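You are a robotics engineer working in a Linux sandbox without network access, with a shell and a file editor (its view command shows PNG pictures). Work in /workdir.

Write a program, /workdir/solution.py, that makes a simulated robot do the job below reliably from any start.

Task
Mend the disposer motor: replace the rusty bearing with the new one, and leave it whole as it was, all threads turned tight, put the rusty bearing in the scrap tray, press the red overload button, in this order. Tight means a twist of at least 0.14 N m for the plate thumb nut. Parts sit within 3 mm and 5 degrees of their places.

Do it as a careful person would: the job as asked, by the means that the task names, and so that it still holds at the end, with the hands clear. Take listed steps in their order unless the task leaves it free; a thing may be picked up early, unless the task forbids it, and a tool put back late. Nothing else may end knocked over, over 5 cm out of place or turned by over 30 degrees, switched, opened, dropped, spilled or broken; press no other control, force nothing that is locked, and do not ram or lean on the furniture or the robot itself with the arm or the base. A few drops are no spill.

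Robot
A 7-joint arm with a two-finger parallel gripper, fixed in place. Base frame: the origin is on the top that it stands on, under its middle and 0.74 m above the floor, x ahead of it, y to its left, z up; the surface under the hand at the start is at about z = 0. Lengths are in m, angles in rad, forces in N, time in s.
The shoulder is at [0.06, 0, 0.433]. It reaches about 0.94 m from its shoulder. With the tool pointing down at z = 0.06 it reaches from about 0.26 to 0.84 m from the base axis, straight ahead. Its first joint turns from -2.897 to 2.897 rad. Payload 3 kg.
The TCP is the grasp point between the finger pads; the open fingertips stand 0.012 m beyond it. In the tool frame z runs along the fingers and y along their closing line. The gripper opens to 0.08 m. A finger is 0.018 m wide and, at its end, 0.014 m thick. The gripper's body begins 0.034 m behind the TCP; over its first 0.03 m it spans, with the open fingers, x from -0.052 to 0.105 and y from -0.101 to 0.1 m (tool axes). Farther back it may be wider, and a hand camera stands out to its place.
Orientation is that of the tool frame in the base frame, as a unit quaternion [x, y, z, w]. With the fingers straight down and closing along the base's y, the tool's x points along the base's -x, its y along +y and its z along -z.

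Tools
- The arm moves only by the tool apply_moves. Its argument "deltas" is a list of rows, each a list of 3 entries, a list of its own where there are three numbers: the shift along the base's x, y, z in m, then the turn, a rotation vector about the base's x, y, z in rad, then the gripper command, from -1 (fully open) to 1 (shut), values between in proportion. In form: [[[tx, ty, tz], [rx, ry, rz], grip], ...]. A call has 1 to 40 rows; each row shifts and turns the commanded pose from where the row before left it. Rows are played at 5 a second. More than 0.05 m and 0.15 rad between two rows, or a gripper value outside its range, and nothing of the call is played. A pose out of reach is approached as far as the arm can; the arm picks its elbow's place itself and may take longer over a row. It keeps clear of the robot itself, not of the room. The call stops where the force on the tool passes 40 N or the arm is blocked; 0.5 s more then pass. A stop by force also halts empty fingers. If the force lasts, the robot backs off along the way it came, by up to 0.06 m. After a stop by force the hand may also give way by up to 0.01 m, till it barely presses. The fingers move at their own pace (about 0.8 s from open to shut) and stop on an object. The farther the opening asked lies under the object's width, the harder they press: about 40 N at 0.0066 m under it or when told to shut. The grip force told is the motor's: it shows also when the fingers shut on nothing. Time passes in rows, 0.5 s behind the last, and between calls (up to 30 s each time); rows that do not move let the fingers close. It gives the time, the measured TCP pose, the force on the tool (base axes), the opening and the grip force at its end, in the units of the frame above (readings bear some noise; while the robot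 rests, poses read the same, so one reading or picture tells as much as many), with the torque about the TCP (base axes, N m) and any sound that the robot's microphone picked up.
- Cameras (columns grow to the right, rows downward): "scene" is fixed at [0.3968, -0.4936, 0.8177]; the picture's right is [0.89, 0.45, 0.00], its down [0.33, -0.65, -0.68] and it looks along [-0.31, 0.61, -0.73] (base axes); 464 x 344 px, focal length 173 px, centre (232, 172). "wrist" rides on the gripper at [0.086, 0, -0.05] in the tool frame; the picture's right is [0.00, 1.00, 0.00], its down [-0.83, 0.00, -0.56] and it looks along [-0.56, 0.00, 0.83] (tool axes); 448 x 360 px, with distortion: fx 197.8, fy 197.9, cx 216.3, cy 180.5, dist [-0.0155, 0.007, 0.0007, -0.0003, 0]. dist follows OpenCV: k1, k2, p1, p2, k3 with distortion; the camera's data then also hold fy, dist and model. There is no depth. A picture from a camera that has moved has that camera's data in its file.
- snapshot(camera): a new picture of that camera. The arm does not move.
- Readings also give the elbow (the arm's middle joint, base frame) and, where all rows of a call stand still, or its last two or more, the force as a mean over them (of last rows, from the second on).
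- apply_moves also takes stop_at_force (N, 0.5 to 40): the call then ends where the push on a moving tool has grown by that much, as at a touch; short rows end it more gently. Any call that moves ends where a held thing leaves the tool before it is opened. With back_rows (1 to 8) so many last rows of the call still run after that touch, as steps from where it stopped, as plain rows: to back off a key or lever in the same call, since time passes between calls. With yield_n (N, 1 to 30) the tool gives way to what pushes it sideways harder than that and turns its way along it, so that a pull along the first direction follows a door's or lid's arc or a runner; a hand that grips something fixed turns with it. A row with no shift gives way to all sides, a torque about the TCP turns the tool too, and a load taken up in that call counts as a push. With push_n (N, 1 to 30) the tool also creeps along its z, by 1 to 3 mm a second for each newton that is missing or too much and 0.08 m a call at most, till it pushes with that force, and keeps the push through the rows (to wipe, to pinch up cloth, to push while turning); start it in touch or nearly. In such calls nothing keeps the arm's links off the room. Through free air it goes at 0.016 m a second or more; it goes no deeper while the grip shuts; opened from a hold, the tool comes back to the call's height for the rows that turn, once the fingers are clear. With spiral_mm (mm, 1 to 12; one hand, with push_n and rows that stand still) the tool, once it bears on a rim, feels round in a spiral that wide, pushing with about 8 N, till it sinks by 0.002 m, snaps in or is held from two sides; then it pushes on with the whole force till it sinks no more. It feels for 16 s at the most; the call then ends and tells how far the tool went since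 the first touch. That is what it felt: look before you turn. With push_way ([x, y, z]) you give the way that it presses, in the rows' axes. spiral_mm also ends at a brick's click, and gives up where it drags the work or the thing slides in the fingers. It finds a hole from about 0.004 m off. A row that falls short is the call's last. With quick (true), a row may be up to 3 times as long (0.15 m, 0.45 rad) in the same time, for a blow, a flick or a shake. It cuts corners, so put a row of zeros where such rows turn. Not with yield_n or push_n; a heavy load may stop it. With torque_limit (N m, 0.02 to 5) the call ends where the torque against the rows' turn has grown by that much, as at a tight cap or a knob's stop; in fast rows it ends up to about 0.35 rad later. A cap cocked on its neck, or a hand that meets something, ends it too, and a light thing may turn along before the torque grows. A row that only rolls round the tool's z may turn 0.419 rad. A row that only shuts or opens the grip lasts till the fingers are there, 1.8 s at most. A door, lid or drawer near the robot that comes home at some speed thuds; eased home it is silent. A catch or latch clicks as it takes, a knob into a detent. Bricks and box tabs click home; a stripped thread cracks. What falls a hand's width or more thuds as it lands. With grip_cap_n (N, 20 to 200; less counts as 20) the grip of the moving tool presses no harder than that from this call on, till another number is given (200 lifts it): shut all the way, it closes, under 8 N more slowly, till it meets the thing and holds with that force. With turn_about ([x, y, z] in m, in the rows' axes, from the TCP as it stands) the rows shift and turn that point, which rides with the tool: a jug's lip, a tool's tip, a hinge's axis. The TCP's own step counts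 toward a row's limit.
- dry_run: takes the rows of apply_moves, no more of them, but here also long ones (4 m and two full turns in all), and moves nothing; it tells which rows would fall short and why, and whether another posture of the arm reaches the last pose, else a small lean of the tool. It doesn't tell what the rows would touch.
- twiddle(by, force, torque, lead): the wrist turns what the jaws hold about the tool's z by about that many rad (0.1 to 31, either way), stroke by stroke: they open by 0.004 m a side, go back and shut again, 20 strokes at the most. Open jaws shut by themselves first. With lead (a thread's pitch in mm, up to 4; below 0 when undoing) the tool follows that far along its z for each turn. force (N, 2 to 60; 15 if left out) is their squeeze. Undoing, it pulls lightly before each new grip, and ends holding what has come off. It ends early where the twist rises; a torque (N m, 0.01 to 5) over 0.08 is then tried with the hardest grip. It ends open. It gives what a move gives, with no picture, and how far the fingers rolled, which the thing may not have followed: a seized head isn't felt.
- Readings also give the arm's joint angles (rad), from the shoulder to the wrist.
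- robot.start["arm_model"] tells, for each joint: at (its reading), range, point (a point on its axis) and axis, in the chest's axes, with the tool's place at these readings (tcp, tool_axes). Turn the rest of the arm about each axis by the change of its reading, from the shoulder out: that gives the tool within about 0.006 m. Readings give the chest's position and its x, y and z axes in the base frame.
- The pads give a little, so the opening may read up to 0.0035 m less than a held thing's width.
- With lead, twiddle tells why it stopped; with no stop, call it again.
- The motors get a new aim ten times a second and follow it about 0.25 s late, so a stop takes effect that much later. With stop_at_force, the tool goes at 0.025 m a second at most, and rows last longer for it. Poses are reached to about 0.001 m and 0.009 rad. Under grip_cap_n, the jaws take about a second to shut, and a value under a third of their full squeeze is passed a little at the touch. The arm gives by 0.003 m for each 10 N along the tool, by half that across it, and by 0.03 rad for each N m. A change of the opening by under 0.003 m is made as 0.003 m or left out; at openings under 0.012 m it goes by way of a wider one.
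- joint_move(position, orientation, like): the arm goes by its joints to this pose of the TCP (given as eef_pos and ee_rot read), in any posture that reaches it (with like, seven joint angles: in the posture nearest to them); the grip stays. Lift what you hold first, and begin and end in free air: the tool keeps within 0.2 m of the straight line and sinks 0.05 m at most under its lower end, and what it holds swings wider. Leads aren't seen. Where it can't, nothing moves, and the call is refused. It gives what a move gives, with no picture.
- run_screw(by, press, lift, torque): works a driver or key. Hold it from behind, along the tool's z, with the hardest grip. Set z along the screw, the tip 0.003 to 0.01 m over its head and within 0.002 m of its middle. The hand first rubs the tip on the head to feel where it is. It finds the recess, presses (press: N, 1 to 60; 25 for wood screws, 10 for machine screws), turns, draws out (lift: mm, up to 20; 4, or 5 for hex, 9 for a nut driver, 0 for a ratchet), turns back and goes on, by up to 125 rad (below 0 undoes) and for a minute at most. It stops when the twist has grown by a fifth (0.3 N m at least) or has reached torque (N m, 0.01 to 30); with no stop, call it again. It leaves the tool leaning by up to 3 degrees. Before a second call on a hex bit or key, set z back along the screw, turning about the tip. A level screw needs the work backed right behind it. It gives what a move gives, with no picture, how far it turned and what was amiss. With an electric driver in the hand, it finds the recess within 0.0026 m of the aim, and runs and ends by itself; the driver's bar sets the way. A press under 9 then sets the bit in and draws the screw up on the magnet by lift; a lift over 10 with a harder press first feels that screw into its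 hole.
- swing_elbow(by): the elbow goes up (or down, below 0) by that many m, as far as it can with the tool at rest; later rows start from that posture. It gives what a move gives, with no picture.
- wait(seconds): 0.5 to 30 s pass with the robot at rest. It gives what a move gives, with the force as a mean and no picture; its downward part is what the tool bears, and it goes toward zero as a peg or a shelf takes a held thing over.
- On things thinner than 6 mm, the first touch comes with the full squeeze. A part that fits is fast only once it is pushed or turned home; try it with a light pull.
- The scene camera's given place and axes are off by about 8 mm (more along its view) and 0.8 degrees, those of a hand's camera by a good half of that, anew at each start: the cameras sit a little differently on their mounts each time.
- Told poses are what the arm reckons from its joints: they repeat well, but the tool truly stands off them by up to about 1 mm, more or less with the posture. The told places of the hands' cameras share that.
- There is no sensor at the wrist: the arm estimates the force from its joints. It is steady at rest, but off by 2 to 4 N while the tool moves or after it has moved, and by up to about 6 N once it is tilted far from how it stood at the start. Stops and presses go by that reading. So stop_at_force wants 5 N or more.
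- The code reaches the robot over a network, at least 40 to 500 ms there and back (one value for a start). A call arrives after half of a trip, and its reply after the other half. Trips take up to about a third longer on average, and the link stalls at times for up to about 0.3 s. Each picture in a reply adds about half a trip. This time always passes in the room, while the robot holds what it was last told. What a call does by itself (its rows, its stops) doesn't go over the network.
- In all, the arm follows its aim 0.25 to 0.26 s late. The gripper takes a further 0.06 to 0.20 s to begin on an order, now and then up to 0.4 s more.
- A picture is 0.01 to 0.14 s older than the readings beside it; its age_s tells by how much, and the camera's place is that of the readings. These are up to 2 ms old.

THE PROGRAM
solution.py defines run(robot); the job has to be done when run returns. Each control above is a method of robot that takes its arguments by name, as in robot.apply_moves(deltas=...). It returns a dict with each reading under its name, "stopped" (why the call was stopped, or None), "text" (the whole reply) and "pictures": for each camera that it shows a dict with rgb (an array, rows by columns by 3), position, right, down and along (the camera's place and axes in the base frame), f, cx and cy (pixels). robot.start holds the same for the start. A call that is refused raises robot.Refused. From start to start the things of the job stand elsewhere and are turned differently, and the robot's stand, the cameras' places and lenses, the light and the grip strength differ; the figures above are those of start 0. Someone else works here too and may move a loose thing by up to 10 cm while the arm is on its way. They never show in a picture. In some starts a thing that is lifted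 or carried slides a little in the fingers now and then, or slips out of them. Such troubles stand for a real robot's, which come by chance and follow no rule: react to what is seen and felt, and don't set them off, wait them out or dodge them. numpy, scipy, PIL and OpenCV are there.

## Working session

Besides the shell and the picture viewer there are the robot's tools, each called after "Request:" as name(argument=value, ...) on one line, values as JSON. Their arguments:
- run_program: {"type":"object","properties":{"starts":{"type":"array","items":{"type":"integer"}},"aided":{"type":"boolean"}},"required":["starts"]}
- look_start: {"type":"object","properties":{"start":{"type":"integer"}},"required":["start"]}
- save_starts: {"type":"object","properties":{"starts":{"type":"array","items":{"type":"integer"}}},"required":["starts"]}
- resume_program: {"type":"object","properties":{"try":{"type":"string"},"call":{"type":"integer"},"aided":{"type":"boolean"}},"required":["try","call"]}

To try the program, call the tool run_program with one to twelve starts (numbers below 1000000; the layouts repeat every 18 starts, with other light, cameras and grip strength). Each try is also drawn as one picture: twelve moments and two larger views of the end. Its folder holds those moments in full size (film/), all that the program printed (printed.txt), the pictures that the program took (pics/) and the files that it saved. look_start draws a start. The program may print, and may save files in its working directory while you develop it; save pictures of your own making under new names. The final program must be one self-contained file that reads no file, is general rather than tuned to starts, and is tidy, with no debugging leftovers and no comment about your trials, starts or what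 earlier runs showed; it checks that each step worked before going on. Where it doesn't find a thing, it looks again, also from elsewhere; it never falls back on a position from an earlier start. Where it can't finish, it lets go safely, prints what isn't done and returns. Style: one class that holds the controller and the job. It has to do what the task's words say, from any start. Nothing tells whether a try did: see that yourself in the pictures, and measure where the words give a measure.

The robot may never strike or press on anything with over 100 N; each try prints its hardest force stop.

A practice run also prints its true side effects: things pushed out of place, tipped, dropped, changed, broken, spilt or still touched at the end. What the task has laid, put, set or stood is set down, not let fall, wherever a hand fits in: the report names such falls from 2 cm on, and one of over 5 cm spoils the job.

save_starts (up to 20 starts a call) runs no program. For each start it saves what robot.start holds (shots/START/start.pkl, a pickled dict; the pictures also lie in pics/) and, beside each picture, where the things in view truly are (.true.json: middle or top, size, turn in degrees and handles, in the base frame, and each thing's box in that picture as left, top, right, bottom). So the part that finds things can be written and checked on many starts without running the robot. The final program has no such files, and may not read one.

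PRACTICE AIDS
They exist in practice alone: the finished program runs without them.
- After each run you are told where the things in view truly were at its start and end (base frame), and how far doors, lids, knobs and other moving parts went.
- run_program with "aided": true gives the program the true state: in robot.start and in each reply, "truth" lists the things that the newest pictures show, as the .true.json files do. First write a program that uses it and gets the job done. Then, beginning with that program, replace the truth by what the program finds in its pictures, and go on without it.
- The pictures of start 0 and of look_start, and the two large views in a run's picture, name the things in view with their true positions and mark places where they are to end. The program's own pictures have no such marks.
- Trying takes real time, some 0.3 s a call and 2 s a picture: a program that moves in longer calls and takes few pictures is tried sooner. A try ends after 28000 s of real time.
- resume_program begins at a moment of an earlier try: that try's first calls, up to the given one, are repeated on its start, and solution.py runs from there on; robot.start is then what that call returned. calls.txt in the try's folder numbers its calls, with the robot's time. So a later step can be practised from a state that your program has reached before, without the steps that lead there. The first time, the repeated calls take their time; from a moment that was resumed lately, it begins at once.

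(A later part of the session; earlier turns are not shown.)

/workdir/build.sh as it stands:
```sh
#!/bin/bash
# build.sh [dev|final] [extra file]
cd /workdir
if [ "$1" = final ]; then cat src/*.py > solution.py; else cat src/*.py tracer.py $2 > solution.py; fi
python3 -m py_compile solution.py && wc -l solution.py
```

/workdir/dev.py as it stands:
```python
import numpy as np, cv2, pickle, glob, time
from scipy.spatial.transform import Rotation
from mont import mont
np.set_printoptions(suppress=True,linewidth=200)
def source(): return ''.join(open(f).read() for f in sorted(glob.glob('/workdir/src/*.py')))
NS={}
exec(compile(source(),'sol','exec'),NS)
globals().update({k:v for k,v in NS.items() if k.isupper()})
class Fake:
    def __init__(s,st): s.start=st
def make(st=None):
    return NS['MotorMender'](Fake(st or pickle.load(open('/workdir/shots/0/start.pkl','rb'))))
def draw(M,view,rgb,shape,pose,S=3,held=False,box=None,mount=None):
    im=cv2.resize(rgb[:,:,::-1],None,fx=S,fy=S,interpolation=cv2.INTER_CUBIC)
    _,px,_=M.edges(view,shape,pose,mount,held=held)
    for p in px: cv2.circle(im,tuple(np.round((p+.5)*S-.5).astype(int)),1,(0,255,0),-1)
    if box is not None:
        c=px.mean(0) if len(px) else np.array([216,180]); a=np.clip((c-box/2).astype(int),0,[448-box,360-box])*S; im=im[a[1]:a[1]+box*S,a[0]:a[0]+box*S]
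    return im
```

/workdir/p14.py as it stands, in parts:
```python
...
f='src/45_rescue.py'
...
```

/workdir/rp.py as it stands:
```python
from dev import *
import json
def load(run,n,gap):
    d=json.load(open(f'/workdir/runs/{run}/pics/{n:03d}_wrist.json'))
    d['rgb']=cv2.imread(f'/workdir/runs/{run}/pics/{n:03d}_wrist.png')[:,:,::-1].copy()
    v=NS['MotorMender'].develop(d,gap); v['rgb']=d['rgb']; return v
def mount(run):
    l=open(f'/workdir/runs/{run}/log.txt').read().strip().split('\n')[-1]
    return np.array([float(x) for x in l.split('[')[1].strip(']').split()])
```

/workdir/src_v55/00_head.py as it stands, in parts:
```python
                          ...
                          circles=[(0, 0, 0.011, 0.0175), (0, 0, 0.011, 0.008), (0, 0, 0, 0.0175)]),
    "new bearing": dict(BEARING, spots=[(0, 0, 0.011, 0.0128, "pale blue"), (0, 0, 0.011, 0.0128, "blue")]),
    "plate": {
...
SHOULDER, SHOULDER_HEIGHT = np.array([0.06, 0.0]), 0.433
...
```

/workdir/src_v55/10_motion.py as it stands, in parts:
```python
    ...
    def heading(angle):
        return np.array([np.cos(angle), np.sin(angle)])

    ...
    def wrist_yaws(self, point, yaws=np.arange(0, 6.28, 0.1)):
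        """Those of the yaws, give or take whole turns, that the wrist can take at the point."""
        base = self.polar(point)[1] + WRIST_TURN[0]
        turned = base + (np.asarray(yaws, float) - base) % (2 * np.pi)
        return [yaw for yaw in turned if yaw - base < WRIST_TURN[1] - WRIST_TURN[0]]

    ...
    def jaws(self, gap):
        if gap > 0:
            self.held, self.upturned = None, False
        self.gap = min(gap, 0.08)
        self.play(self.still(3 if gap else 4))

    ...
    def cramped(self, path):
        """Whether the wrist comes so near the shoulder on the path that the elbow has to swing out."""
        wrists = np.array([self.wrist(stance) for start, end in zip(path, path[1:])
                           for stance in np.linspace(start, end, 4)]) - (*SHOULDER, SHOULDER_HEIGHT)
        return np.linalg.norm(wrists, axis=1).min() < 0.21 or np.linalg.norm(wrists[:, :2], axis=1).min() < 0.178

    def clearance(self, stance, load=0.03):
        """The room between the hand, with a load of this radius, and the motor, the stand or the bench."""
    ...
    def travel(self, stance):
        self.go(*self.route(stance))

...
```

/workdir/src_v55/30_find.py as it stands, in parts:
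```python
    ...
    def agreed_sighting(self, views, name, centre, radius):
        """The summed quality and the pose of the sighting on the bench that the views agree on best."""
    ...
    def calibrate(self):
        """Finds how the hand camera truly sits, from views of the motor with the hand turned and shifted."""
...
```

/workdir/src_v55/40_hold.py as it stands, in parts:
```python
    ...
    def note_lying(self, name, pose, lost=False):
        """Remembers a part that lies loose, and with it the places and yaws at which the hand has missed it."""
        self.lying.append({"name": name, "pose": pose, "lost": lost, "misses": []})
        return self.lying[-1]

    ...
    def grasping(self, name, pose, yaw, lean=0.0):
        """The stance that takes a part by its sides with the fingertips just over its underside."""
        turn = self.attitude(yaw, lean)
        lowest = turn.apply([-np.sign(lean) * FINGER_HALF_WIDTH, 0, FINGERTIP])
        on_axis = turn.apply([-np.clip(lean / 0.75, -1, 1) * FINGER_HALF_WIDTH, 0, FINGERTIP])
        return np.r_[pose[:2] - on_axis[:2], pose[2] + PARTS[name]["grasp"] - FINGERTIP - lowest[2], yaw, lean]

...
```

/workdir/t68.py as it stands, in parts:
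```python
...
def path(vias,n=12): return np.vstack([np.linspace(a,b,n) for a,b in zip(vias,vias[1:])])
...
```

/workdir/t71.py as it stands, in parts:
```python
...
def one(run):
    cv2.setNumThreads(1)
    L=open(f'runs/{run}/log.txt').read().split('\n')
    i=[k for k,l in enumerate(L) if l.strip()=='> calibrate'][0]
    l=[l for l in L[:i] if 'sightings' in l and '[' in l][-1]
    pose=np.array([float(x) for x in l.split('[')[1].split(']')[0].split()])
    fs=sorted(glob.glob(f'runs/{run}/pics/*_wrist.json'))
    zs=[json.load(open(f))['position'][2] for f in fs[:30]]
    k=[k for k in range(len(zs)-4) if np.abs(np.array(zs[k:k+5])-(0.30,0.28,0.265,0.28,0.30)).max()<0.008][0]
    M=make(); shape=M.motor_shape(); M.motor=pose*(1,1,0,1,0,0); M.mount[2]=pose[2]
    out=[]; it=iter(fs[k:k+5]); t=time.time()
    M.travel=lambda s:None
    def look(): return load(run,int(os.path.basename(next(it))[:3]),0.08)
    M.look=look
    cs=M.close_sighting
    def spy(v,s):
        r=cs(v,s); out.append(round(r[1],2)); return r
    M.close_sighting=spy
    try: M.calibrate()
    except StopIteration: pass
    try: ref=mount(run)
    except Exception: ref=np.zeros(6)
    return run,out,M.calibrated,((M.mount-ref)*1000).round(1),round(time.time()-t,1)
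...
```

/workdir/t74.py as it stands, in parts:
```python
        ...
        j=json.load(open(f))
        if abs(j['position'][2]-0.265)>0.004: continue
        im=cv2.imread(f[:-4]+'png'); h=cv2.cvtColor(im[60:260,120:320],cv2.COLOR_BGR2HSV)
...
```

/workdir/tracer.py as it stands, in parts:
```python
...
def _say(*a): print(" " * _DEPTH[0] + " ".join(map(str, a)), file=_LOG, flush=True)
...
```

```bash
cd /workdir; cat > t75.py <<'E'
from rp import *
import os,sys
run=sys.argv[1]; mot=np.array(eval(sys.argv[2]))
fs=sorted(glob.glob(f'runs/{run}/pics/*_wrist.json'),key=lambda f:int(f.split('/')[-1].split('_')[0]))
zs=[json.load(open(f))['position'][2] for f in fs[:30]]
k=[k for k in range(len(zs)-4) if np.abs(np.array(zs[k:k+5])-(0.30,0.28,0.265,0.28,0.30)).max()<0.008][0]
M=make(); M.motor=np.array([mot[0],mot[1],0,np.radians(mot[2]),0,0]); it=iter(fs[k:k+5])
M.travel=lambda s:None
M.look=lambda: load(run,int(os.path.basename(next(it))[:3]),0.08)
M.calibrate(); print(repr(M.mount.round(5)),repr(M.motor.round(5)))
V=[load(run,n,0.08) for n in (308,310,312)]
print(M.agreed_sighting(V,'new bearing',np.array([0.18,0.16]),0.1))
E
python3 t75.py 056_start136 "(0.399,0.15,-6)"
```

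```text
array([-0.00088,  0.00113, -0.00832, -0.00252,  0.0066 , -0.00307]) array([ 0.39953,  0.15053,  0.     , -0.1036 ,  0.     , -0.     ])
(2.971130669116974, array([0.17682233, 0.14192741, 0.00073814, 0.        , 0.        , 0.        ]))
```

```bash
cd /workdir; cat > e16.py <<'E'


def prepare(M):
    M.mount = np.array([-0.00088, 0.00113, -0.00832, -0.00252, 0.0066, -0.00307])
    M.motor = np.array([0.39953, 0.15053, 0, -0.1036, 0, 0]); M.calibrated = True; M.fitted = {}
    for n, p in (("collar", (0.535, -0.081)), ("plate", (0.583, 0.03)), ("near nut", (0.478, -0.05)), ("far nut", (0.408, -0.064)), ("rusty bearing", (0.679, 0.103))):
        M.note_lying(n, np.r_[p, 0, 0.9 * (n == "plate"), 0, 0])


def experiment(M):
    prepare(M)
    _say(M.tcp, M.aim, M.state["joint angles"], [(t["name"], t.get("centre")) for t in M.robot.start["truth"]])
    pose = np.array([0.1768, 0.1419, 0.004, 0, 0, 0])
    M.jaws(0.049)
    M.travel([*SHOULDER + 0.315 * M.heading(0.88), 0.26, 0.88 + 2.5, 0])
    _say(M.tcp, M.aim, M.state["joint angles"])
    for lean in (0, -0.15, -0.3, -0.45, -0.6, 0.15, 0.3, 0.45, 0.6, 0.8):
        for yaw in M.wrist_yaws(pose, np.arange(0, 6.28, 0.2)):
            s = M.grasping("new bearing", pose, yaw, lean)
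            c = M.clearance(s, 0)
            if c > -0.004:
                rows = M.rows([np.r_[s[:2] + 0.04 * M.heading(0.88), 0.15, s[3:]], s], 0.12, 0.6)
                t = M.robot._r.dry_run(deltas=rows)["text"]
                _say("G %.2f %.2f c=%.3f cramped=%d" % (lean, yaw, c, M.cramped([s, s])), t[:400].replace("\n", " "))
E
./build.sh dev e16.py
```

```text
1922 solution.py
```

Request:
resume_program(try="056_start136", call=268, aided=true)

```text
start 136: the program ran to its end; ended at 480 s after 227 calls; force stops 0; side effects: none; picture: runs/057_start136/film.png
truly, at the start (base frame, m): jammed disposer motor middle [0.399, 0.15, 0.083], turned -6.0 degrees; new bearing middle [0.204, 0.156, 0.01], turned -4.0 degrees; motor end plate middle [0.399, 0.15, 0.16], turned -6.0 degrees; plate thumb nut middle [0.467, 0.143, 0.16], turned -6.0 degrees; jam scrap top [0.629, 0.212, 0.004], turned -47.0 degrees; red overload button middle [0.423, 0.095, 0.153], slid to -0.0 (shut 0.0, open 0.004)
truly, at the end (base frame, m): jammed disposer motor middle [0.399, 0.15, 0.083], turned -6.0 degrees; new bearing middle [0.176, 0.143, 0.01], turned -1.0 degrees; bronze collar middle [0.535, -0.081, 0.006], turned -80.0 degrees; motor end plate middle [0.583, 0.03, 0.01], turned 52.0 degrees; plate thumb nut middle [0.478, -0.05, 0.006], turned -148.0 degrees; plate thumb nut middle [0.408, -0.064, 0.006], turned -119.0 degrees; rusty bearing middle [0.679, 0.103, 0.006], turned -63.0 degrees; jam scrap top [0.629, 0.212, 0.004], turned -47.0 degrees; spare bearing tray middle [0.203, 0.156, 0.006], turned -4.0 degrees; blue work t-shirt middle [0.352, 0.427, 0.04], its own corners (two of the hem, then the upper outer ends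) [[0.342, 0.31, 0.002], [0.333, 0.438, 0.002], [0.456, 0.326, 0.002], [0.281, 0.354, 0.001]], the middle of its top edge [0.376, 0.56, 0.005], 13% lying open; scrap tray middle [0.629, 0.212, 0.011], turned -47.0 degrees
truly, parts that move: red overload button slides from 0 (shut) to 4 (open) mm: -0 at the start, -0 to -0 on the way, -0 at the end
```

```bash
cd /workdir; head -4 runs/057_start136/log.txt | cut -c1-300; grep "^G" runs/057_start136/log.txt | sed -E 's/Nothing moved[^.]*\.//' | cut -c1-260 | awk '{k=$2; if(c[k]++<3) print}' | head -40; echo; grep "^G" runs/057_start136/log.txt | grep -v "fall short" | cut -c1-120
```

```text
[0.3004 0.1789 0.2892] [0.3004     0.1789     0.2892     0.64346731 0.57128202] [0.618, -0.157, 0.021, 2.62, 0.005, 1.248, -0.009] [('jammed disposer motor', [0.399, 0.15, 0.083]), ('new bearing', [0.176, 0.143, 0.01]), ('bronze collar', [0.535, -0.081, 0.006]), ('motor end plate', [0.583, 0.03, 0.0
#1 apply t=459 n=3  p=[0.3004 0.1790 0.2891] f=[1.9,-0.3,1.1] tz=-0.28 gap=0.049 j=[0.6,-0.2,0.0,2.6,0.0,1.2,-0.0]
#2 apply t=464 n=22  p=[0.2602 0.2421 0.2593] f=[1.2,-0.1,0.8] tz=-0.12 gap=0.049 j=[1.2,-0.4,-0.4,3.0,-0.3,0.5,-2.3]
[0.2602 0.2421 0.2593] [0.26070261 0.24278275 0.26       3.38       0.        ] [1.19, -0.391, -0.389, 2.981, -0.283, 0.543, -2.304]
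G 0.00 0.00 c=0.006 cramped=1 would fall short: row 4, 5, 6, 7, 8 (row 4: the arm would meet the robot's body; short by 0.025 m and 0.593 rad; no clear posture reaches the last pose from here; it does with the tool turned by [0.0, 0.524, 0.0] rad about the bas
G 0.00 0.20 c=0.006 cramped=1 would fall short: row 4, 5, 6, 7, 8 (row 4: the arm would meet the robot's body; short by 0.025 m and 0.559 rad; no clear posture reaches the last pose from here; it does with the tool turned by [-0.105, 0.506, 0.0] rad about the 
G 0.00 0.40 c=0.006 cramped=1 would fall short: row 3, 4, 5, 6, 7 (row 3: the arm would meet the robot's body; short by 0.015 m and 0.332 rad; no clear posture reaches the last pose from here; it does with the tool turned by [-0.209, 0.489, 0.0] rad about the 
G -0.15 0.00 c=0.006 cramped=1 would fall short: row 3, 4, 5, 6, 7, 8 (row 3: the arm would meet the robot's body; short by 0.008 m and 0.192 rad; no clear posture reaches the last pose from here)
G -0.15 0.20 c=0.006 cramped=1 would fall short: row 3, 4, 5, 6, 7, 8 (row 3: the arm would meet the robot's body; short by 0.007 m and 0.157 rad; no clear posture reaches the last pose from here)
G -0.15 0.40 c=0.006 cramped=1 would fall short: row 3, 4, 5, 6, 7 (row 3: the arm would meet the robot's body; short by 0.02 m and 0.419 rad; no clear posture reaches the last pose from here)
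G -0.30 0.00 c=0.006 cramped=1 would fall short: row 3, 4, 5, 6, 7, 8 (row 3: the arm would meet the robot's body; short by 0.012 m and 0.279 rad; no clear posture reaches the last pose from here)
G -0.30 0.20 c=0.006 cramped=1 would fall short: row 3, 4, 5, 6, 7, 8 (row 3: the arm would meet the robot's body; short by 0.01 m and 0.227 rad; no clear posture reaches the last pose from here)
G -0.30 0.40 c=0.006 cramped=1 would fall short: row 3, 4, 5, 6, 7 (row 3: the arm would meet the robot's body; short by 0.022 m and 0.454 rad; no clear posture reaches the last pose from here)
G -0.45 0.00 c=0.006 cramped=1 would fall short: row 3, 4, 5, 6, 7, 8 (row 3: the arm would meet the robot's body; short by 0.014 m and 0.332 rad; no clear posture reaches the last pose from here)
G -0.45 0.20 c=0.006 cramped=1 would fall short: row 3, 4, 5, 6, 7, 8 (row 3: the arm would meet the robot's body; short by 0.012 m and 0.262 rad; no clear posture reaches the last pose from here)
G -0.45 0.40 c=0.006 cramped=1 would fall short: row 3, 4, 5, 6, 7, 8 (row 3: the arm would meet the robot's body; short by 0.009 m and 0.192 rad; no clear posture reaches the last pose from here)
G -0.60 0.00 c=0.005 cramped=1 would fall short: row 3, 4, 5, 6, 7, 8 (row 3: the arm would meet the robot's body; short by 0.015 m and 0.349 rad; no clear posture reaches the last pose from here)
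G -0.60 0.20 c=0.003 cramped=1 would fall short: row 3, 4, 5, 6, 7, 8 (row 3: the arm would meet the robot's body; short by 0.013 m and 0.297 rad; no clear posture reaches the last pose from here)
G -0.60 0.40 c=-0.004 cramped=1 would fall short: row 3, 4, 5, 6, 7, 8 (row 3: the arm would meet the robot's body; short by 0.01 m and 0.209 rad; no clear posture reaches the last pose from here)
G 0.15 0.00 c=0.006 cramped=1 would fall short: row 8 (row 8: the arm would meet the robot's body; short by 0.024 m and 0.0 rad; no clear posture reaches the last pose from here; it does with the tool turned by [0.0, 0.524, 0.0] rad about the base axes)
G 0.15 0.20 c=0.006 cramped=1 would fall short: row 8 (row 8: the arm would meet the robot's body; short by 0.024 m and 0.0 rad; no clear posture reaches the last pose from here; it does with the tool turned by [-0.105, 0.506, 0.0] rad about the base axes)
G 0.15 0.40 c=0.006 cramped=1 would fall short: row 7 (row 7: the arm would meet the robot's body; short by 0.048 m and 0.0 rad; no clear posture reaches the last pose from here; it does with the tool turned by [-0.209, 0.489, 0.0] rad about the base axes)
G 0.30 0.00 c=0.006 cramped=1 would fall short: row 8 (row 8: the arm would meet the robot's body; short by 0.01 m and 0.0 rad; no clear posture reaches the last pose from here; it does with the tool turned by [-0.175, 0.192, 0.052] rad about the base axes)
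G 0.30 0.20 c=0.006 cramped=1 would fall short: row 8 (row 8: the arm would meet the robot's body; short by 0.01 m and 0.0 rad; no clear posture reaches the last pose from here; it does with the tool turned by [-0.209, 0.14, 0.052] rad about the base axes)
G 0.30 0.40 c=0.006 cramped=1 would fall short: row 7 (row 7: the arm would meet the robot's body; short by 0.03 m and 0.0 rad; no clear posture reaches the last pose from here; it does with the tool turned by [-0.227, 0.105, 0.052] rad about the base axes)
G 0.45 0.00 c=0.007 cramped=1 every row is in reach
G 0.45 0.20 c=0.007 cramped=0 every row is in reach
G 0.45 0.40 c=0.007 cramped=0 every row is in reach
G 0.60 0.00 c=0.000 cramped=0 every row is in reach
G 0.60 0.20 c=0.000 cramped=0 every row is in reach
G 0.60 0.40 c=0.000 cramped=0 every row is in reach
G 0.80 0.00 c=-0.001 cramped=0 every row is in reach
G 0.80 0.60 c=0.000 cramped=0 every row is in reach
G 0.80 0.80 c=0.000 cramped=0 would fall short: row 7 (row 7: the arm would meet the robot's body; short by 0.051 m and 0.0 rad; no clear posture reaches the last pose from here; it does with the tool turned by [-0.227, 0.035, 0.14] rad about the base axes)

G -0.45 3.00 c=0.006 cramped=1 every row is in reach
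G -0.45 3.20 c=0.009 cramped=1 every row is in reach
G -0.60 2.80 c=0.000 cramped=0 every row is in reach
G -0.60 3.00 c=0.000 cramped=0 every row is in reach
G -0.60 3.20 c=0.000 cramped=0 every row is in reach
G -0.60 3.40 c=0.000 cramped=0 every row is in reach
G -0.60 3.60 c=0.000 cramped=0 every row is in reach
G 0.45 0.00 c=0.007 cramped=1 every row is in reach
G 0.45 0.20 c=0.007 cramped=0 every row is in reach
G 0.45 0.40 c=0.007 cramped=0 every row is in reach
G 0.45 -0.28 c=0.007 cramped=1 every row is in reach
G 0.45 -0.08 c=0.007 cramped=1 every row is in reach
G 0.60 0.00 c=0.000 cramped=0 every row is in reach
G 0.60 0.20 c=0.000 cramped=0 every row is in reach
G 0.60 0.40 c=0.000 cramped=0 every row is in reach
G 0.60 -0.28 c=0.000 cramped=0 every row is in reach
G 0.60 -0.08 c=0.000 cramped=0 every row is in reach
G 0.80 0.00 c=-0.001 cramped=0 every row is in reach
G 0.80 0.60 c=0.000 cramped=0 every row is in reach
G 0.80 -0.48 c=0.000 cramped=0 every row is in reach
G 0.80 -0.28 c=0.000 cramped=0 every row is in reach
G 0.80 -0.08 c=0.000 cramped=0 every row is in reach
```

```bash
cd /workdir && ./build.sh final && cmp solution.py solution_v55.py && echo same && wc -l solution.py src/*.py && cat build.sh && cat e16.py
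```

```text
1828 solution.py
same
  1828 solution.py
   135 src/00_head.py
   341 src/10_motion.py
   201 src/20_vision.py
   334 src/30_find.py
   164 src/35_lost.py
   186 src/40_hold.py
   232 src/45_rescue.py
   235 src/50_job.py
  3656 total
#!/bin/bash
# build.sh [dev|final] [extra file]
cd /workdir
if [ "$1" = final ]; then cat src/*.py > solution.py; else cat src/*.py tracer.py $2 > solution.py; fi
python3 -m py_compile solution.py && wc -l solution.py


def prepare(M):
    M.mount = np.array([-0.00088, 0.00113, -0.00832, -0.00252, 0.0066, -0.00307])
    M.motor = np.array([0.39953, 0.15053, 0, -0.1036, 0, 0]); M.calibrated = True; M.fitted = {}
    for n, p in (("collar", (0.535, -0.081)), ("plate", (0.583, 0.03)), ("near nut", (0.478, -0.05)), ("far nut", (0.408, -0.064)), ("rusty bearing", (0.679, 0.103))):
        M.note_lying(n, np.r_[p, 0, 0.9 * (n == "plate"), 0, 0])


def experiment(M):
    prepare(M)
    _say(M.tcp, M.aim, M.state["joint angles"], [(t["name"], t.get("centre")) for t in M.robot.start["truth"]])
    pose = np.array([0.1768, 0.1419, 0.004, 0, 0, 0])
    M.jaws(0.049)
    M.travel([*SHOULDER + 0.315 * M.heading(0.88), 0.26, 0.88 + 2.5, 0])
    _say(M.tcp, M.aim, M.state["joint angles"])
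    for lean in (0, -0.15, -0.3, -0.45, -0.6, 0.15, 0.3, 0.45, 0.6, 0.8):
        for yaw in M.wrist_yaws(pose, np.arange(0, 6.28, 0.2)):
            s = M.grasping("new bearing", pose, yaw, lean)
            c = M.clearance(s, 0)
            if c > -0.004:
                rows = M.rows([np.r_[s[:2] + 0.04 * M.heading(0.88), 0.15, s[3:]], s], 0.12, 0.6)
                t = M.robot._r.dry_run(deltas=rows)["text"]
                _say("G %.2f %.2f c=%.3f cramped=%d" % (lean, yaw, c, M.cramped([s, s])), t[:400].replace("\n", " "))
```

```bash
cd /workdir && cat src/00_head.py src/10_motion.py
```

```text
"""Mends the disposer motor: swaps its bearing, closes it, scraps the old bearing, resets it."""

import cv2
import numpy as np
from scipy.optimize import least_squares
from scipy.spatial.transform import Rotation

# Hue, its spread (degrees), and the least and the most saturation.
COLOURS = {
    "red": (0, 10, 0.45, 1),
    "rust": (18, 12, 0.35, 0.58),
    "bronze": (36, 10, 0.42, 1),
    "brass": (44, 10, 0.42, 1),
    "blue": (218, 20, 0.3, 1),
    "pale blue": (222, 20, 0.16, 1),
    "steel": (0, 180, 0, 0.2),
}
EDGE_NOISE = 1.0
SURE, MISS_TRUST = 0.5, 0.8

# Shapes, in metres from the middle of their underside. Circles are (x, y, z, radius), boxes are
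# level rectangles (x0, x1, y0, y1, z), solids are upright cylinders (x, y, low, high, radius) that
# hide what lies behind them, and spots are coloured rings (x, y, z, radius, colour).
BEARING = {
    "circles": [(0, 0, 0.011, 0.0175), (0, 0, 0.011, 0.015), (0, 0, 0.011, 0.0105),
                (0, 0, 0.011, 0.008), (0, 0, 0, 0.0175)],
    "solids": [(0, 0, 0, 0.0107, 0.0172)],
    "width": 0.035, "height": 0.011, "grasp": 0.0138,
}
NUT = {
    "circles": [(0, 0, 0.0118, 0.0102), (0, 0, 0.0113, 0.0033), (0, 0, 0.0018, 0.0105)],
    "solids": [(0, 0, 0.002, 0.0104, 0.0103)],
    "spots": [(0, 0, 0.0118, 0.008, "brass")],
    "width": 0.0213, "height": 0.012, "grasp": 0.0142,
}
UPTURNED_NUT = {
    "circles": [(0, 0, 0.012, 0.0089), (0, 0, 0.012, 0.0031), (0, 0, 0.0008, 0.0105)],
    "solids": [(0, 0, 0.001, 0.0095, 0.0103), (0, 0, 0.0095, 0.0117, 0.0087)],
}
PARTS = {
    "near nut": NUT,
    "far nut": NUT,
    "collar": {
        "circles": [(0, 0, 0.012, 0.0129), (0, 0, 0.012, 0.0079), (0, 0, 0.0004, 0.0129)],
        "solids": [(0, 0, 0, 0.0117, 0.0127)],
        "spots": [(0, 0, 0.012, 0.0105, "bronze")],
        "width": 0.026, "height": 0.012, "grasp": 0.014,
    },
    "rusty bearing": dict(BEARING, spots=[(0, 0, 0.011, 0.0162, "rust")],
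                          circles=[(0, 0, 0.011, 0.0175), (0, 0, 0.011, 0.008), (0, 0, 0, 0.0175)]),
    "new bearing": dict(BEARING, spots=[(0, 0, 0.011, 0.0128, "pale blue"), (0, 0, 0.011, 0.0128, "blue")]),
    "plate": {
        "circles": [(0, 0, 0.004, 0.081), (0, 0, 0.019, 0.023), (0, 0, 0.019, 0.0111),
                    (0, 0, 0.004, 0.023), (0.03, -0.052, 0.004, 0.007), (-0.026, 0.052, 0.0094, 0.0082)],
        "boxes": [(-0.026, 0.014, -0.064, -0.04, 0.0043)],
        "solids": [(0, 0, 0.004, 0.0185, 0.0225)],
        "spots": [(0.0065, -0.0465, 0.0043, 0.001, "red"), (0, 0, 0.004, 0.045, "steel")],
        "width": 0.0448, "height": 0.019, "grasp": 0.0175, "keyed": True,
    },
}
BUTTON = np.array([0.03, -0.052, 0.159])
BUTTON_TRAVEL = 0.004
HOUSING = {
    "circles": [],
    "boxes": [(-0.095, 0.095, -0.09, 0.09, 0.017)],
    "solids": [(0, 0, 0.017, 0.149, 0.0805), (0.03, -0.052, 0.15, 0.1585, 0.005)],
    "spots": [(*BUTTON, 0.002, "red")],
    "keyed": True,
}
OPEN_TOP = [(0, 0, 0.15, 0.081), (0, 0, 0.15, 0.077), (0, 0, 0.166, 0.0065), (*BUTTON, 0.005)]
STUD, POST_TOP = 0.069, 0.166
# The open motor's top as rings (x, y, inner radius, outer radius, height).
RELIEF = [(0, 0, -1, 0.081, 0.112), (0, 0, -1, 0.011, 0.126), (0, 0, -1, 0.007, POST_TOP),
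          (0, 0, 0.043, 0.058, 0.127), (0, 0, 0.045, 0.056, 0.131), (0, 0, 0.077, 0.081, 0.15),
          (-STUD, 0, -1, 0.004, POST_TOP), (STUD, 0, -1, 0.004, POST_TOP),
          (*BUTTON[:2], -1, 0.012, 0.149), (*BUTTON[:2], -1, 0.005, BUTTON[2])]
SEATS = {
    "bearing": np.array([0, 0, 0.126]),
    "collar": np.array([0, 0, 0.137]),
    "plate": np.array([0, 0, 0.15]),
    "near stud": np.array([-STUD, 0, 0.154]),
    "far stud": np.array([STUD, 0, 0.154]),
}
MOTOR_RADIUS, MOTOR_HEIGHT, BOARD_TOP = 0.081, 0.17, 0.017
TRAY_SIZE, TRAY_FLOOR, TRAY_RIMS = (0.11, 0.13), 0.004, {"red": 0.022, "blue": 0.011}
THREAD_PITCH, THREAD_RUN = 0.001, 0.006
TIGHT_TORQUE = 0.18

# The robot: its shoulder axis, its stand's plate and camera mast, and boxes round the hand in the tool frame.
SHOULDER, SHOULDER_HEIGHT = np.array([0.06, 0.0]), 0.433
WRIST_BACK, WRIST_ASIDE, WRIST_GIRTH = 0.207, 0.088, 0.06
STAND = np.array([[-0.2, -0.13, 0.07], [0.146, 0.213, 0.1]])
MAST = np.array([-0.165, 0.175])
HAND = [((-0.022, -0.101, -0.07), (0.022, 0.101, -0.034)),
        ((-0.031, -0.101, -0.105), (0.031, 0.101, -0.07)),
        ((-0.052, -0.03, -0.09), (-0.03, 0.03, -0.045)),
        ((0.078, -0.013, -0.072), (0.0975, 0.013, -0.051)),
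        ((0.1, -0.013, -0.072), (0.105, 0.013, -0.062)),
        ((-0.045, -0.045, -0.26), (0.045, 0.045, -0.105))]
FINGERTIP, FINGER_HALF_WIDTH, FINGER_THICKNESS, SPARE_GAP = 0.012, 0.009, 0.014, 0.014
PALM_HEIGHT = 0.045
CAMERA, CAMERA_LEAN = (0.086, 0, -0.05), 0.57
LEANS = (0.0, -0.12, 0.25, -0.25, 0.4, 0.55, -0.4, 0.7)
STEEP_LEANS = (-0.55, -0.65, 0.85, 0.97)
ROLLING_LEANS, ROLLING_ROOM = (0.8, -0.5), 0.25
WRIST_TURN = (-1.5, 3.25)
STROKE = (-2.9, 1.2)
TRANSIT, HIGH, NEAREST, MARGIN, RUN_UP = 0.215, 0.29, 0.315, 0.007, 0.045


class MotorMender:
    """The arm's controller, its eyes and the job."""

    def __init__(self, robot):
        self.robot = robot
        self.state = robot.start
        self.gap = robot.start["finger_gap"]
        self.mount = np.zeros(6)
        self.calibrated = False
        self.motor = np.array([np.inf, np.inf, 0, 0, 0, 0])  # Nowhere near, until it is found.
        self.fitted = {"bearing": "rusty bearing", "collar": "collar", "plate": "plate",
                       "near stud": "near nut", "far stud": "far nut"}
        self.lying = []
        self.held = None
        self.hold = None
        self.askew = None
        self.upturned = False
        self.way_up = []
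        self.trays = {}
        self.bench = None
        self.hand = np.vstack([
            np.stack(np.meshgrid(*[np.linspace(a, b, int((b - a) / 0.02) + 2) for a, b in zip(*box)]),
                     -1).reshape(-1, 3) for box in HAND])
        self.follow_arm()

    # ------------------------------------------------------------------ the arm
    # A stance is [x, y, z, yaw, lean]: at yaw 0 the camera is on the base's side of the fingers,
    # and a lean above 0 raises the camera's side.

    @staticmethod
    def attitude(yaw, lean):
        return Rotation.from_euler("ZY", [yaw, lean + np.pi])

    @staticmethod
    def polar(point):
        x, y = np.asarray(point)[:2] - SHOULDER
        return np.hypot(x, y), np.arctan2(y, x)

    @staticmethod
    def heading(angle):
        return np.array([np.cos(angle), np.sin(angle)])

    @property
    def tcp(self):
        return np.array(self.state["eef_pos"], float)

    @property
    def tool(self):
        return Rotation.from_quat(self.state["ee_rot"])

    def follow_arm(self):
        """Takes the measured pose for the commanded one."""
        axes = self.tool.as_matrix()
        yaw = np.arctan2(-axes[0, 1], axes[1, 1])
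        by_joint = self.polar(self.tcp)[1] - self.state["joint angles"][6]
        yaw += 2 * np.pi * np.round((by_joint - yaw) / (2 * np.pi))
        self.aim = np.r_[self.tcp, yaw, np.arctan2(axes[2, 0], -axes[2, 2])]
        self.aim_turn = self.tool

    def wrist_yaws(self, point, yaws=np.arange(0, 6.28, 0.1)):
        """Those of the yaws, give or take whole turns, that the wrist can take at the point."""
        base = self.polar(point)[1] + WRIST_TURN[0]
        turned = base + (np.asarray(yaws, float) - base) % (2 * np.pi)
        return [yaw for yaw in turned if yaw - base < WRIST_TURN[1] - WRIST_TURN[0]]

    def easy_yaw(self, point, yaws):
        """The one of the yaws, give or take whole turns, that is nearest to the middle of the wrist's range."""
        middle = self.polar(point)[1] + np.mean(WRIST_TURN)
        return middle + min((np.asarray(yaws) - middle + np.pi) % (2 * np.pi) - np.pi, key=abs)

    def grip(self):
        return float(np.clip(1 - self.gap / 0.04, -1, 1))

    def rows(self, path, step, twist=0.14):
        rows, stance, turn = [], self.aim, self.aim_turn
        for goal in path:
            change = np.asarray(goal) - stance
            awry = (turn * self.attitude(*stance[3:]).inv()).as_rotvec()
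            turning = np.linalg.norm(change[3:]) + np.linalg.norm(awry)
            count = int(max(np.linalg.norm(change[:3]) / step, turning / twist)) + 1
            for share in np.arange(1, count + 1) / count:
                following = Rotation.from_rotvec(awry * (1 - share)) * self.attitude(*(stance + change * share)[3:])
                rows.append([(change[:3] / count).tolist(), (following * turn.inv()).as_rotvec().tolist(), self.grip()])
                turn = following
            stance = np.asarray(goal)
        return rows

    def reachable(self, path):
        rows = self.rows(path, 0.04)
        if len(rows) > 40:
            rows = self.rows(path, 0.12, 0.6)
        return len(rows) <= 40 and "fall short" not in self.robot.dry_run(deltas=rows)["text"]

    def play(self, rows, **options):
        """Plays rows; tells whether they all ran. Raises when the held part is lost."""
        whole = True
        for first in range(0, len(rows), 40):
            self.state = self.robot.apply_moves(deltas=rows[first:first + 40], **options)
            if self.state["stopped"] or "out of reach" in self.state["text"]:
                whole = False
                break
        if not whole:
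            self.follow_arm()
        if self.held and ("left the tool" in self.state["text"] or self.state["finger_gap"] < 0.007):
            name, self.held = self.held, None
            self.note_lying(name, np.r_[self.tcp, 0, 0, 0], lost=True)
            raise RuntimeError(f"the {name} slipped out of the fingers")
        return whole

    def still(self, count):
        return [[[0, 0, 0], [0, 0, 0], self.grip()]] * count

    def glide(self, *path, step=0.04, **options):
        """Moves through the stances; tells whether it got to the last."""
        if self.held:
            step = min(step, 0.025)
        if not self.play(self.rows(path, step, 0.1 if self.held else 0.14) + self.still(1), **options):
            return False
        self.aim = np.array(path[-1], float)
        self.aim_turn = self.attitude(*self.aim[3:])
        return True

    def go(self, *path, step=0.04):
        if not self.glide(*path, step=step):
            raise RuntimeError(f"the arm was stopped on its way: {self.state['stopped'] or 'out of reach'}")

    def at_height(self, z):
        return np.r_[self.aim[:2], z, self.aim[3:]]

    def settle(self, tolerance=0.0004):
        """Nudges the tool until its measured pose agrees with the commanded one."""
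        for _ in range(3):
            shift = self.aim[:3] - self.tcp
            turn = (self.aim_turn * self.tool.inv()).as_rotvec()
            if np.linalg.norm(shift[:2]) < tolerance and abs(shift[2]) < 0.001 and np.linalg.norm(turn) < 0.008:
                return
            self.play([[(0.8 * shift).tolist(), (0.8 * turn).tolist(), self.grip()]] + self.still(1))

    def touch(self, z, force=7, step=0.003):
        """Goes to the height unless something is in the way; tells whether it touched."""
        stance = self.at_height(z)
        touched = not self.glide(stance, step=step, stop_at_force=force)
        if touched:
            self.aim[3:] = stance[3:]
        return touched

    def roll(self, joint):
        """Rolls the hand about its own axis until the last joint reads this much; returns the turn."""
        change = self.state["joint angles"][6] - joint
        count = int(abs(change) / 0.35) + 1
        turn = self.aim_turn.apply([0, 0, -change / count])
        if not self.play([[[0, 0, 0], turn.tolist(), self.grip()]] * count + self.still(1)):
            raise RuntimeError("the wrist was stopped in a turn")
        self.aim[3] += change
        self.aim_turn = Rotation.from_rotvec(count * turn) * self.aim_turn
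        return abs(change)

    def raise_elbow(self):
        self.state = self.robot.swing_elbow(by=0.2)
        self.follow_arm()

    def tool_at(self, joints):
        """The tool's place and turn with the arm's joints at these angles."""
        model = self.robot.start["arm_model"]
        place, turn = np.array(model["tcp"]), Rotation.from_matrix(np.transpose(model["tool_axes"]))
        for k in reversed(range(len(joints))):
            swing = Rotation.from_rotvec((joints[k] - model["at"][k]) * np.array(model["axis"][k]))
            place, turn = model["point"][k] + swing.apply(place - model["point"][k]), swing * turn
        return place + (0, 0, SHOULDER_HEIGHT), turn

    def by_joints(self, place, turn, like):
        """Goes by the joints to a pose, in the posture nearest to the given one; tells whether there was a way."""
        try:
            self.state = self.robot.joint_move(position=np.asarray(place).tolist(), orientation=turn.as_quat().tolist(),
                                               like=np.asarray(like).tolist())
        except self.robot.Refused:
            return False
        self.follow_arm()
        return True

    def hops(self, goal):
        """Postures on the way to the goal, with the elbow opened as far as it takes to keep the hand up."""
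        start = np.array(self.state["joint angles"])
        share = np.linspace(0, 1, int(np.abs(goal - start).max() / 0.6) + 3)[1:-1, None]
        for opened in (0, 0.2, 0.4, 0.6):
            postures = start + share * (goal - start) - opened * np.sin(np.pi * share) * np.eye(7)[3]
            if all(self.tool_at(posture)[0][2] > min(self.tcp[2], HIGH) - 0.01 for posture in postures):
                return postures
        return []

    def unwind(self, place, yaw):
        """Goes by the joints to a place, with the tool upright and the elbow over the arm's line."""
        azimuth, turn = self.polar(place)[1], self.attitude(yaw, 0)
        plain = np.array([azimuth, 0.1, 0, 2.3, 0, 0.8, azimuth - yaw])
        if not self.by_joints(place, turn, plain):
            for posture in self.hops(plain):
                self.by_joints(*self.tool_at(posture), posture)
            self.by_joints(place, turn, plain)

    def straighten(self):
        """Unwinds the arm if the shoulder or the forearm has twisted far round; tells whether the arm moved."""
        _, forward, shoulder, _, forearm = self.state["joint angles"][:5]
        if not self.calibrated or (abs(shoulder) < (1.1 if forward < 0 else 2.0) and abs(forearm) < 1.7):
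            return False
        place = [*SHOULDER + 0.5 * self.heading(self.polar(self.motor)[1]), HIGH]
        yaw = self.easy_yaw(self.motor, [self.aim[3]])
        self.raise_elbow()
        if not self.glide(*self.route([*place, yaw, 0])):
            self.glide(self.at_height(HIGH))
        self.unwind(place, yaw)
        return True

    def behind_mast(self):
        """Whether the forearm reaches round the back of the camera mast."""
        elbow, hand = np.array(self.state["elbow"][:2]), self.tcp[:2]
        return hand[1] > MAST[1] and np.interp(MAST[1], (elbow[1], hand[1]), (elbow[0], hand[0])) < MAST[0] + 0.07

    def leave_mast(self):
        """Backs the hand out from behind the mast, low down, stands the arm up, and brings it down at the front."""
        angles = np.linspace(np.arctan2(*(self.aim[:2] - MAST)[::-1]), np.pi + 0.7, 5)
        places = MAST + 0.2 * self.heading(angles).T
        if not self.glide(*[[*place, 0.28, self.polar(place)[1] % (2 * np.pi), 0] for place in places],
                          stop_at_force=15):
            raise RuntimeError("the arm is caught behind its camera mast")
        turn, _, twist = self.state["joint angles"][:3]
        for goal in ([turn, -0.35, twist, 0.7, 0, 1.6, 0], [0.8, -0.35, 0, 0.7, 0, 1.6, 0],
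                     [0.8, -0.35, 0, 2.45, 0, 1.05, 0]):
            for posture in np.linspace(self.state["joint angles"], goal, 5)[1:]:
                if self.by_joints(*self.tool_at(posture), posture) and self.state["stopped"]:
                    raise RuntimeError("the arm was stopped on its way round its camera mast")

    def square_up(self):
        """Puts the hand upright at a height for looking round, with neither the wrist nor the shoulder twisted."""
        if self.behind_mast():
            self.leave_mast()
        radius, angle = self.polar(self.aim)
        place = [*SHOULDER + max(radius, 0.42) * self.heading(angle), 0.4]
        if abs(self.state["joint angles"][2]) > 0.3 or not self.glide([*place, angle, 0]):
            self.unwind(place, angle)

    def jaws(self, gap):
        if gap > 0:
            self.held, self.upturned = None, False
        self.gap = min(gap, 0.08)
        self.play(self.still(3 if gap else 4))

    def gripping(self, name):
        return -0.0035 < self.state["finger_gap"] - PARTS[name]["width"] < 0.002

    def wrist(self, stance):
        """Where the wrist is at a stance, with the elbow over the arm's line."""
        back = self.attitude(*stance[3:]).apply([0, 0, -1])
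        inward = -np.r_[self.heading(self.polar(stance)[1]), 0]
        return stance[:3] + WRIST_BACK * back + WRIST_ASIDE * self.unit(inward - (inward @ back) * back)

    def cramped(self, path):
        """Whether the wrist comes so near the shoulder on the path that the elbow has to swing out."""
        wrists = np.array([self.wrist(stance) for start, end in zip(path, path[1:])
                           for stance in np.linspace(start, end, 4)]) - (*SHOULDER, SHOULDER_HEIGHT)
        return np.linalg.norm(wrists, axis=1).min() < 0.21 or np.linalg.norm(wrists[:, :2], axis=1).min() < 0.178

    def clearance(self, stance, load=0.03):
        """The room between the hand, with a load of this radius, and the motor, the stand or the bench."""
        points = self.attitude(*stance[3:]).apply(self.hand) + stance[:3]
        points = np.vstack([points, self.wrist(stance), stance[:3] - (0, 0, FINGERTIP)])
        girth = np.zeros(len(points))
        girth[-2] = WRIST_GIRTH
        wide = np.linalg.norm(points[:, :2] - self.motor[:2], axis=1) - MOTOR_RADIUS
        wide[-1] -= MOTOR_RADIUS if self.held == "plate" else load
        high = points[:, 2] - MOTOR_HEIGHT
        to_motor = np.hypot(np.maximum(wide, 0), np.maximum(high, 0)) - girth
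        to_stand = np.linalg.norm(np.maximum(np.maximum(STAND[0] - points, points - STAND[1]), 0), axis=1) - girth
        return min(to_motor.min(), to_stand.min() + 0.9 * MARGIN, points[:-1, 2].min() - 0.003)

    def clear_path(self, path, room):
        for start, end in zip(path, path[1:]):
            count = int(max(np.linalg.norm((end - start)[:3]) / 0.015, np.abs(end - start)[3:].max() / 0.15)) + 2
            if any(self.clearance(s) < room for s in np.linspace(start, end, count)):
                return False
        return True

    def route(self, stance):
        """The way to a stance: straight where that is clear, else over the motor and round the base."""
        stance = np.asarray(stance, float)
        line = np.linspace(self.aim, stance, 12)
        radii = [self.polar(s)[0] for s in line]
        if min(radii) >= min(NEAREST, radii[0], radii[-1]) - 0.003 and self.clear_path([self.aim, stance], 0.025):
            return [stance]
        (r0, a0), (r1, a1) = self.polar(self.aim), self.polar(stance)
        line[:, 2] = np.linspace(max(self.aim[2], TRANSIT), max(stance[2], TRANSIT), len(line))
        for s, r, a in zip(line, np.linspace(r0, r1, len(line)), np.linspace(a0, a1, len(line))):
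            s[:2] = SHOULDER + r * self.heading(a)
            s[2] = max(s[2], TRANSIT - 0.02 - self.attitude(*s[3:]).apply(self.hand)[:, 2].min())
        return [*line[[0, 3, 6, 9, 11]], stance]

    def travel(self, stance):
        self.go(*self.route(stance))

    def ways_down(self, stances, hover, depth):
        """The stances with open ways to just short of them; first those with room to spare and the elbow in line.

        The arm has to be able to go on from each by the depth, along the fingers.
        """
        narrow, cramped = [], []
        for stance in stances:
            radius, angle = self.polar(stance)
            near = stance + (0, 0, hover, 0, 0)
            end = stance + np.r_[self.attitude(*stance[3:]).apply([0, 0, depth]), 0, 0]
            nearer = [goal - np.r_[0.003 * self.heading(angle), 0, 0, 0] for goal in (end, near)]
            detours = [(height, swing) for swing in (0, -0.5, 0.5) for height in (0.16, 0.12, 0.09)]
            for height, swing in [(TRANSIT, 0)] + detours * int(radius < NEAREST):
                entry = SHOULDER + max(radius, NEAREST) * self.heading(angle + swing)
                way = [np.r_[entry, max(TRANSIT, near[2]), near[3:]],
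                       np.r_[near[:2], max(height, near[2]), near[3:]], near]
                if not self.clear_path([*way, stance], MARGIN):
                    continue
                if self.cramped([*way, end]):
                    cramped.append((stance, way, end))
                elif self.reachable([*self.route(way[0]), *way, end, *nearer]):
                    yield stance, way, end
                else:
                    narrow.append((stance, way, end))
        for stance, way, end in narrow + cramped:
            if self.reachable([*self.route(way[0]), *way, end]):
                yield stance, way, end

    def go_down(self, stances, hover, depth=0.0, **options):
        """Goes to just short of the first of the stances that the arm can get to; returns that stance."""
        for stance, way, end in self.ways_down(stances, hover, depth):
            self.travel(way[0])
            if self.straighten():
                self.travel(way[0])
            self.way_up = way[::-1]
            if self.reachable([*way[1:], end]) and self.glide(*way[1:], **options):
                return stance
            self.rise()
        raise RuntimeError("the hand finds no way down to the place")

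    def rise(self):
        """Goes up to the height of travel: the way the hand came, else straight up, else away from the base."""
        way = [stance for stance in self.way_up if stance[2] > self.aim[2] - 0.005]
        if way:
            self.glide(self.at_height(way[0][2]), *way)
        self.way_up = []
        if self.aim[2] > TRANSIT - 0.003 or self.glide(self.at_height(TRANSIT)):
            return
        for swing in (0, -0.5, 0.5, -1, 1):
            self.raise_elbow()
            radius, angle = self.polar(self.aim)
            stance = np.r_[SHOULDER + max(radius, NEAREST) * self.heading(angle + swing), TRANSIT, self.aim[3:]]
            if self.clear_path([self.aim, stance], 0) and self.glide(stance):
                return
        raise RuntimeError("the hand finds no way up")

    def look(self):
        view = self.develop(self.robot.snapshot(camera="wrist")["pictures"]["wrist"], self.state["finger_gap"])
        view["tool"] = self.tool.as_matrix()
        return view

    def look_down(self, point, height=0.37):
        """A view from straight over a point, or from as near to that as the arm gets."""
        radius, angle = self.polar(point)
        place = SHOULDER + np.clip(radius + 0.045, 0.3, 0.62) * self.heading(angle)
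        self.glide(*self.route([*place, height, angle, CAMERA_LEAN]))
        return self.look()
```

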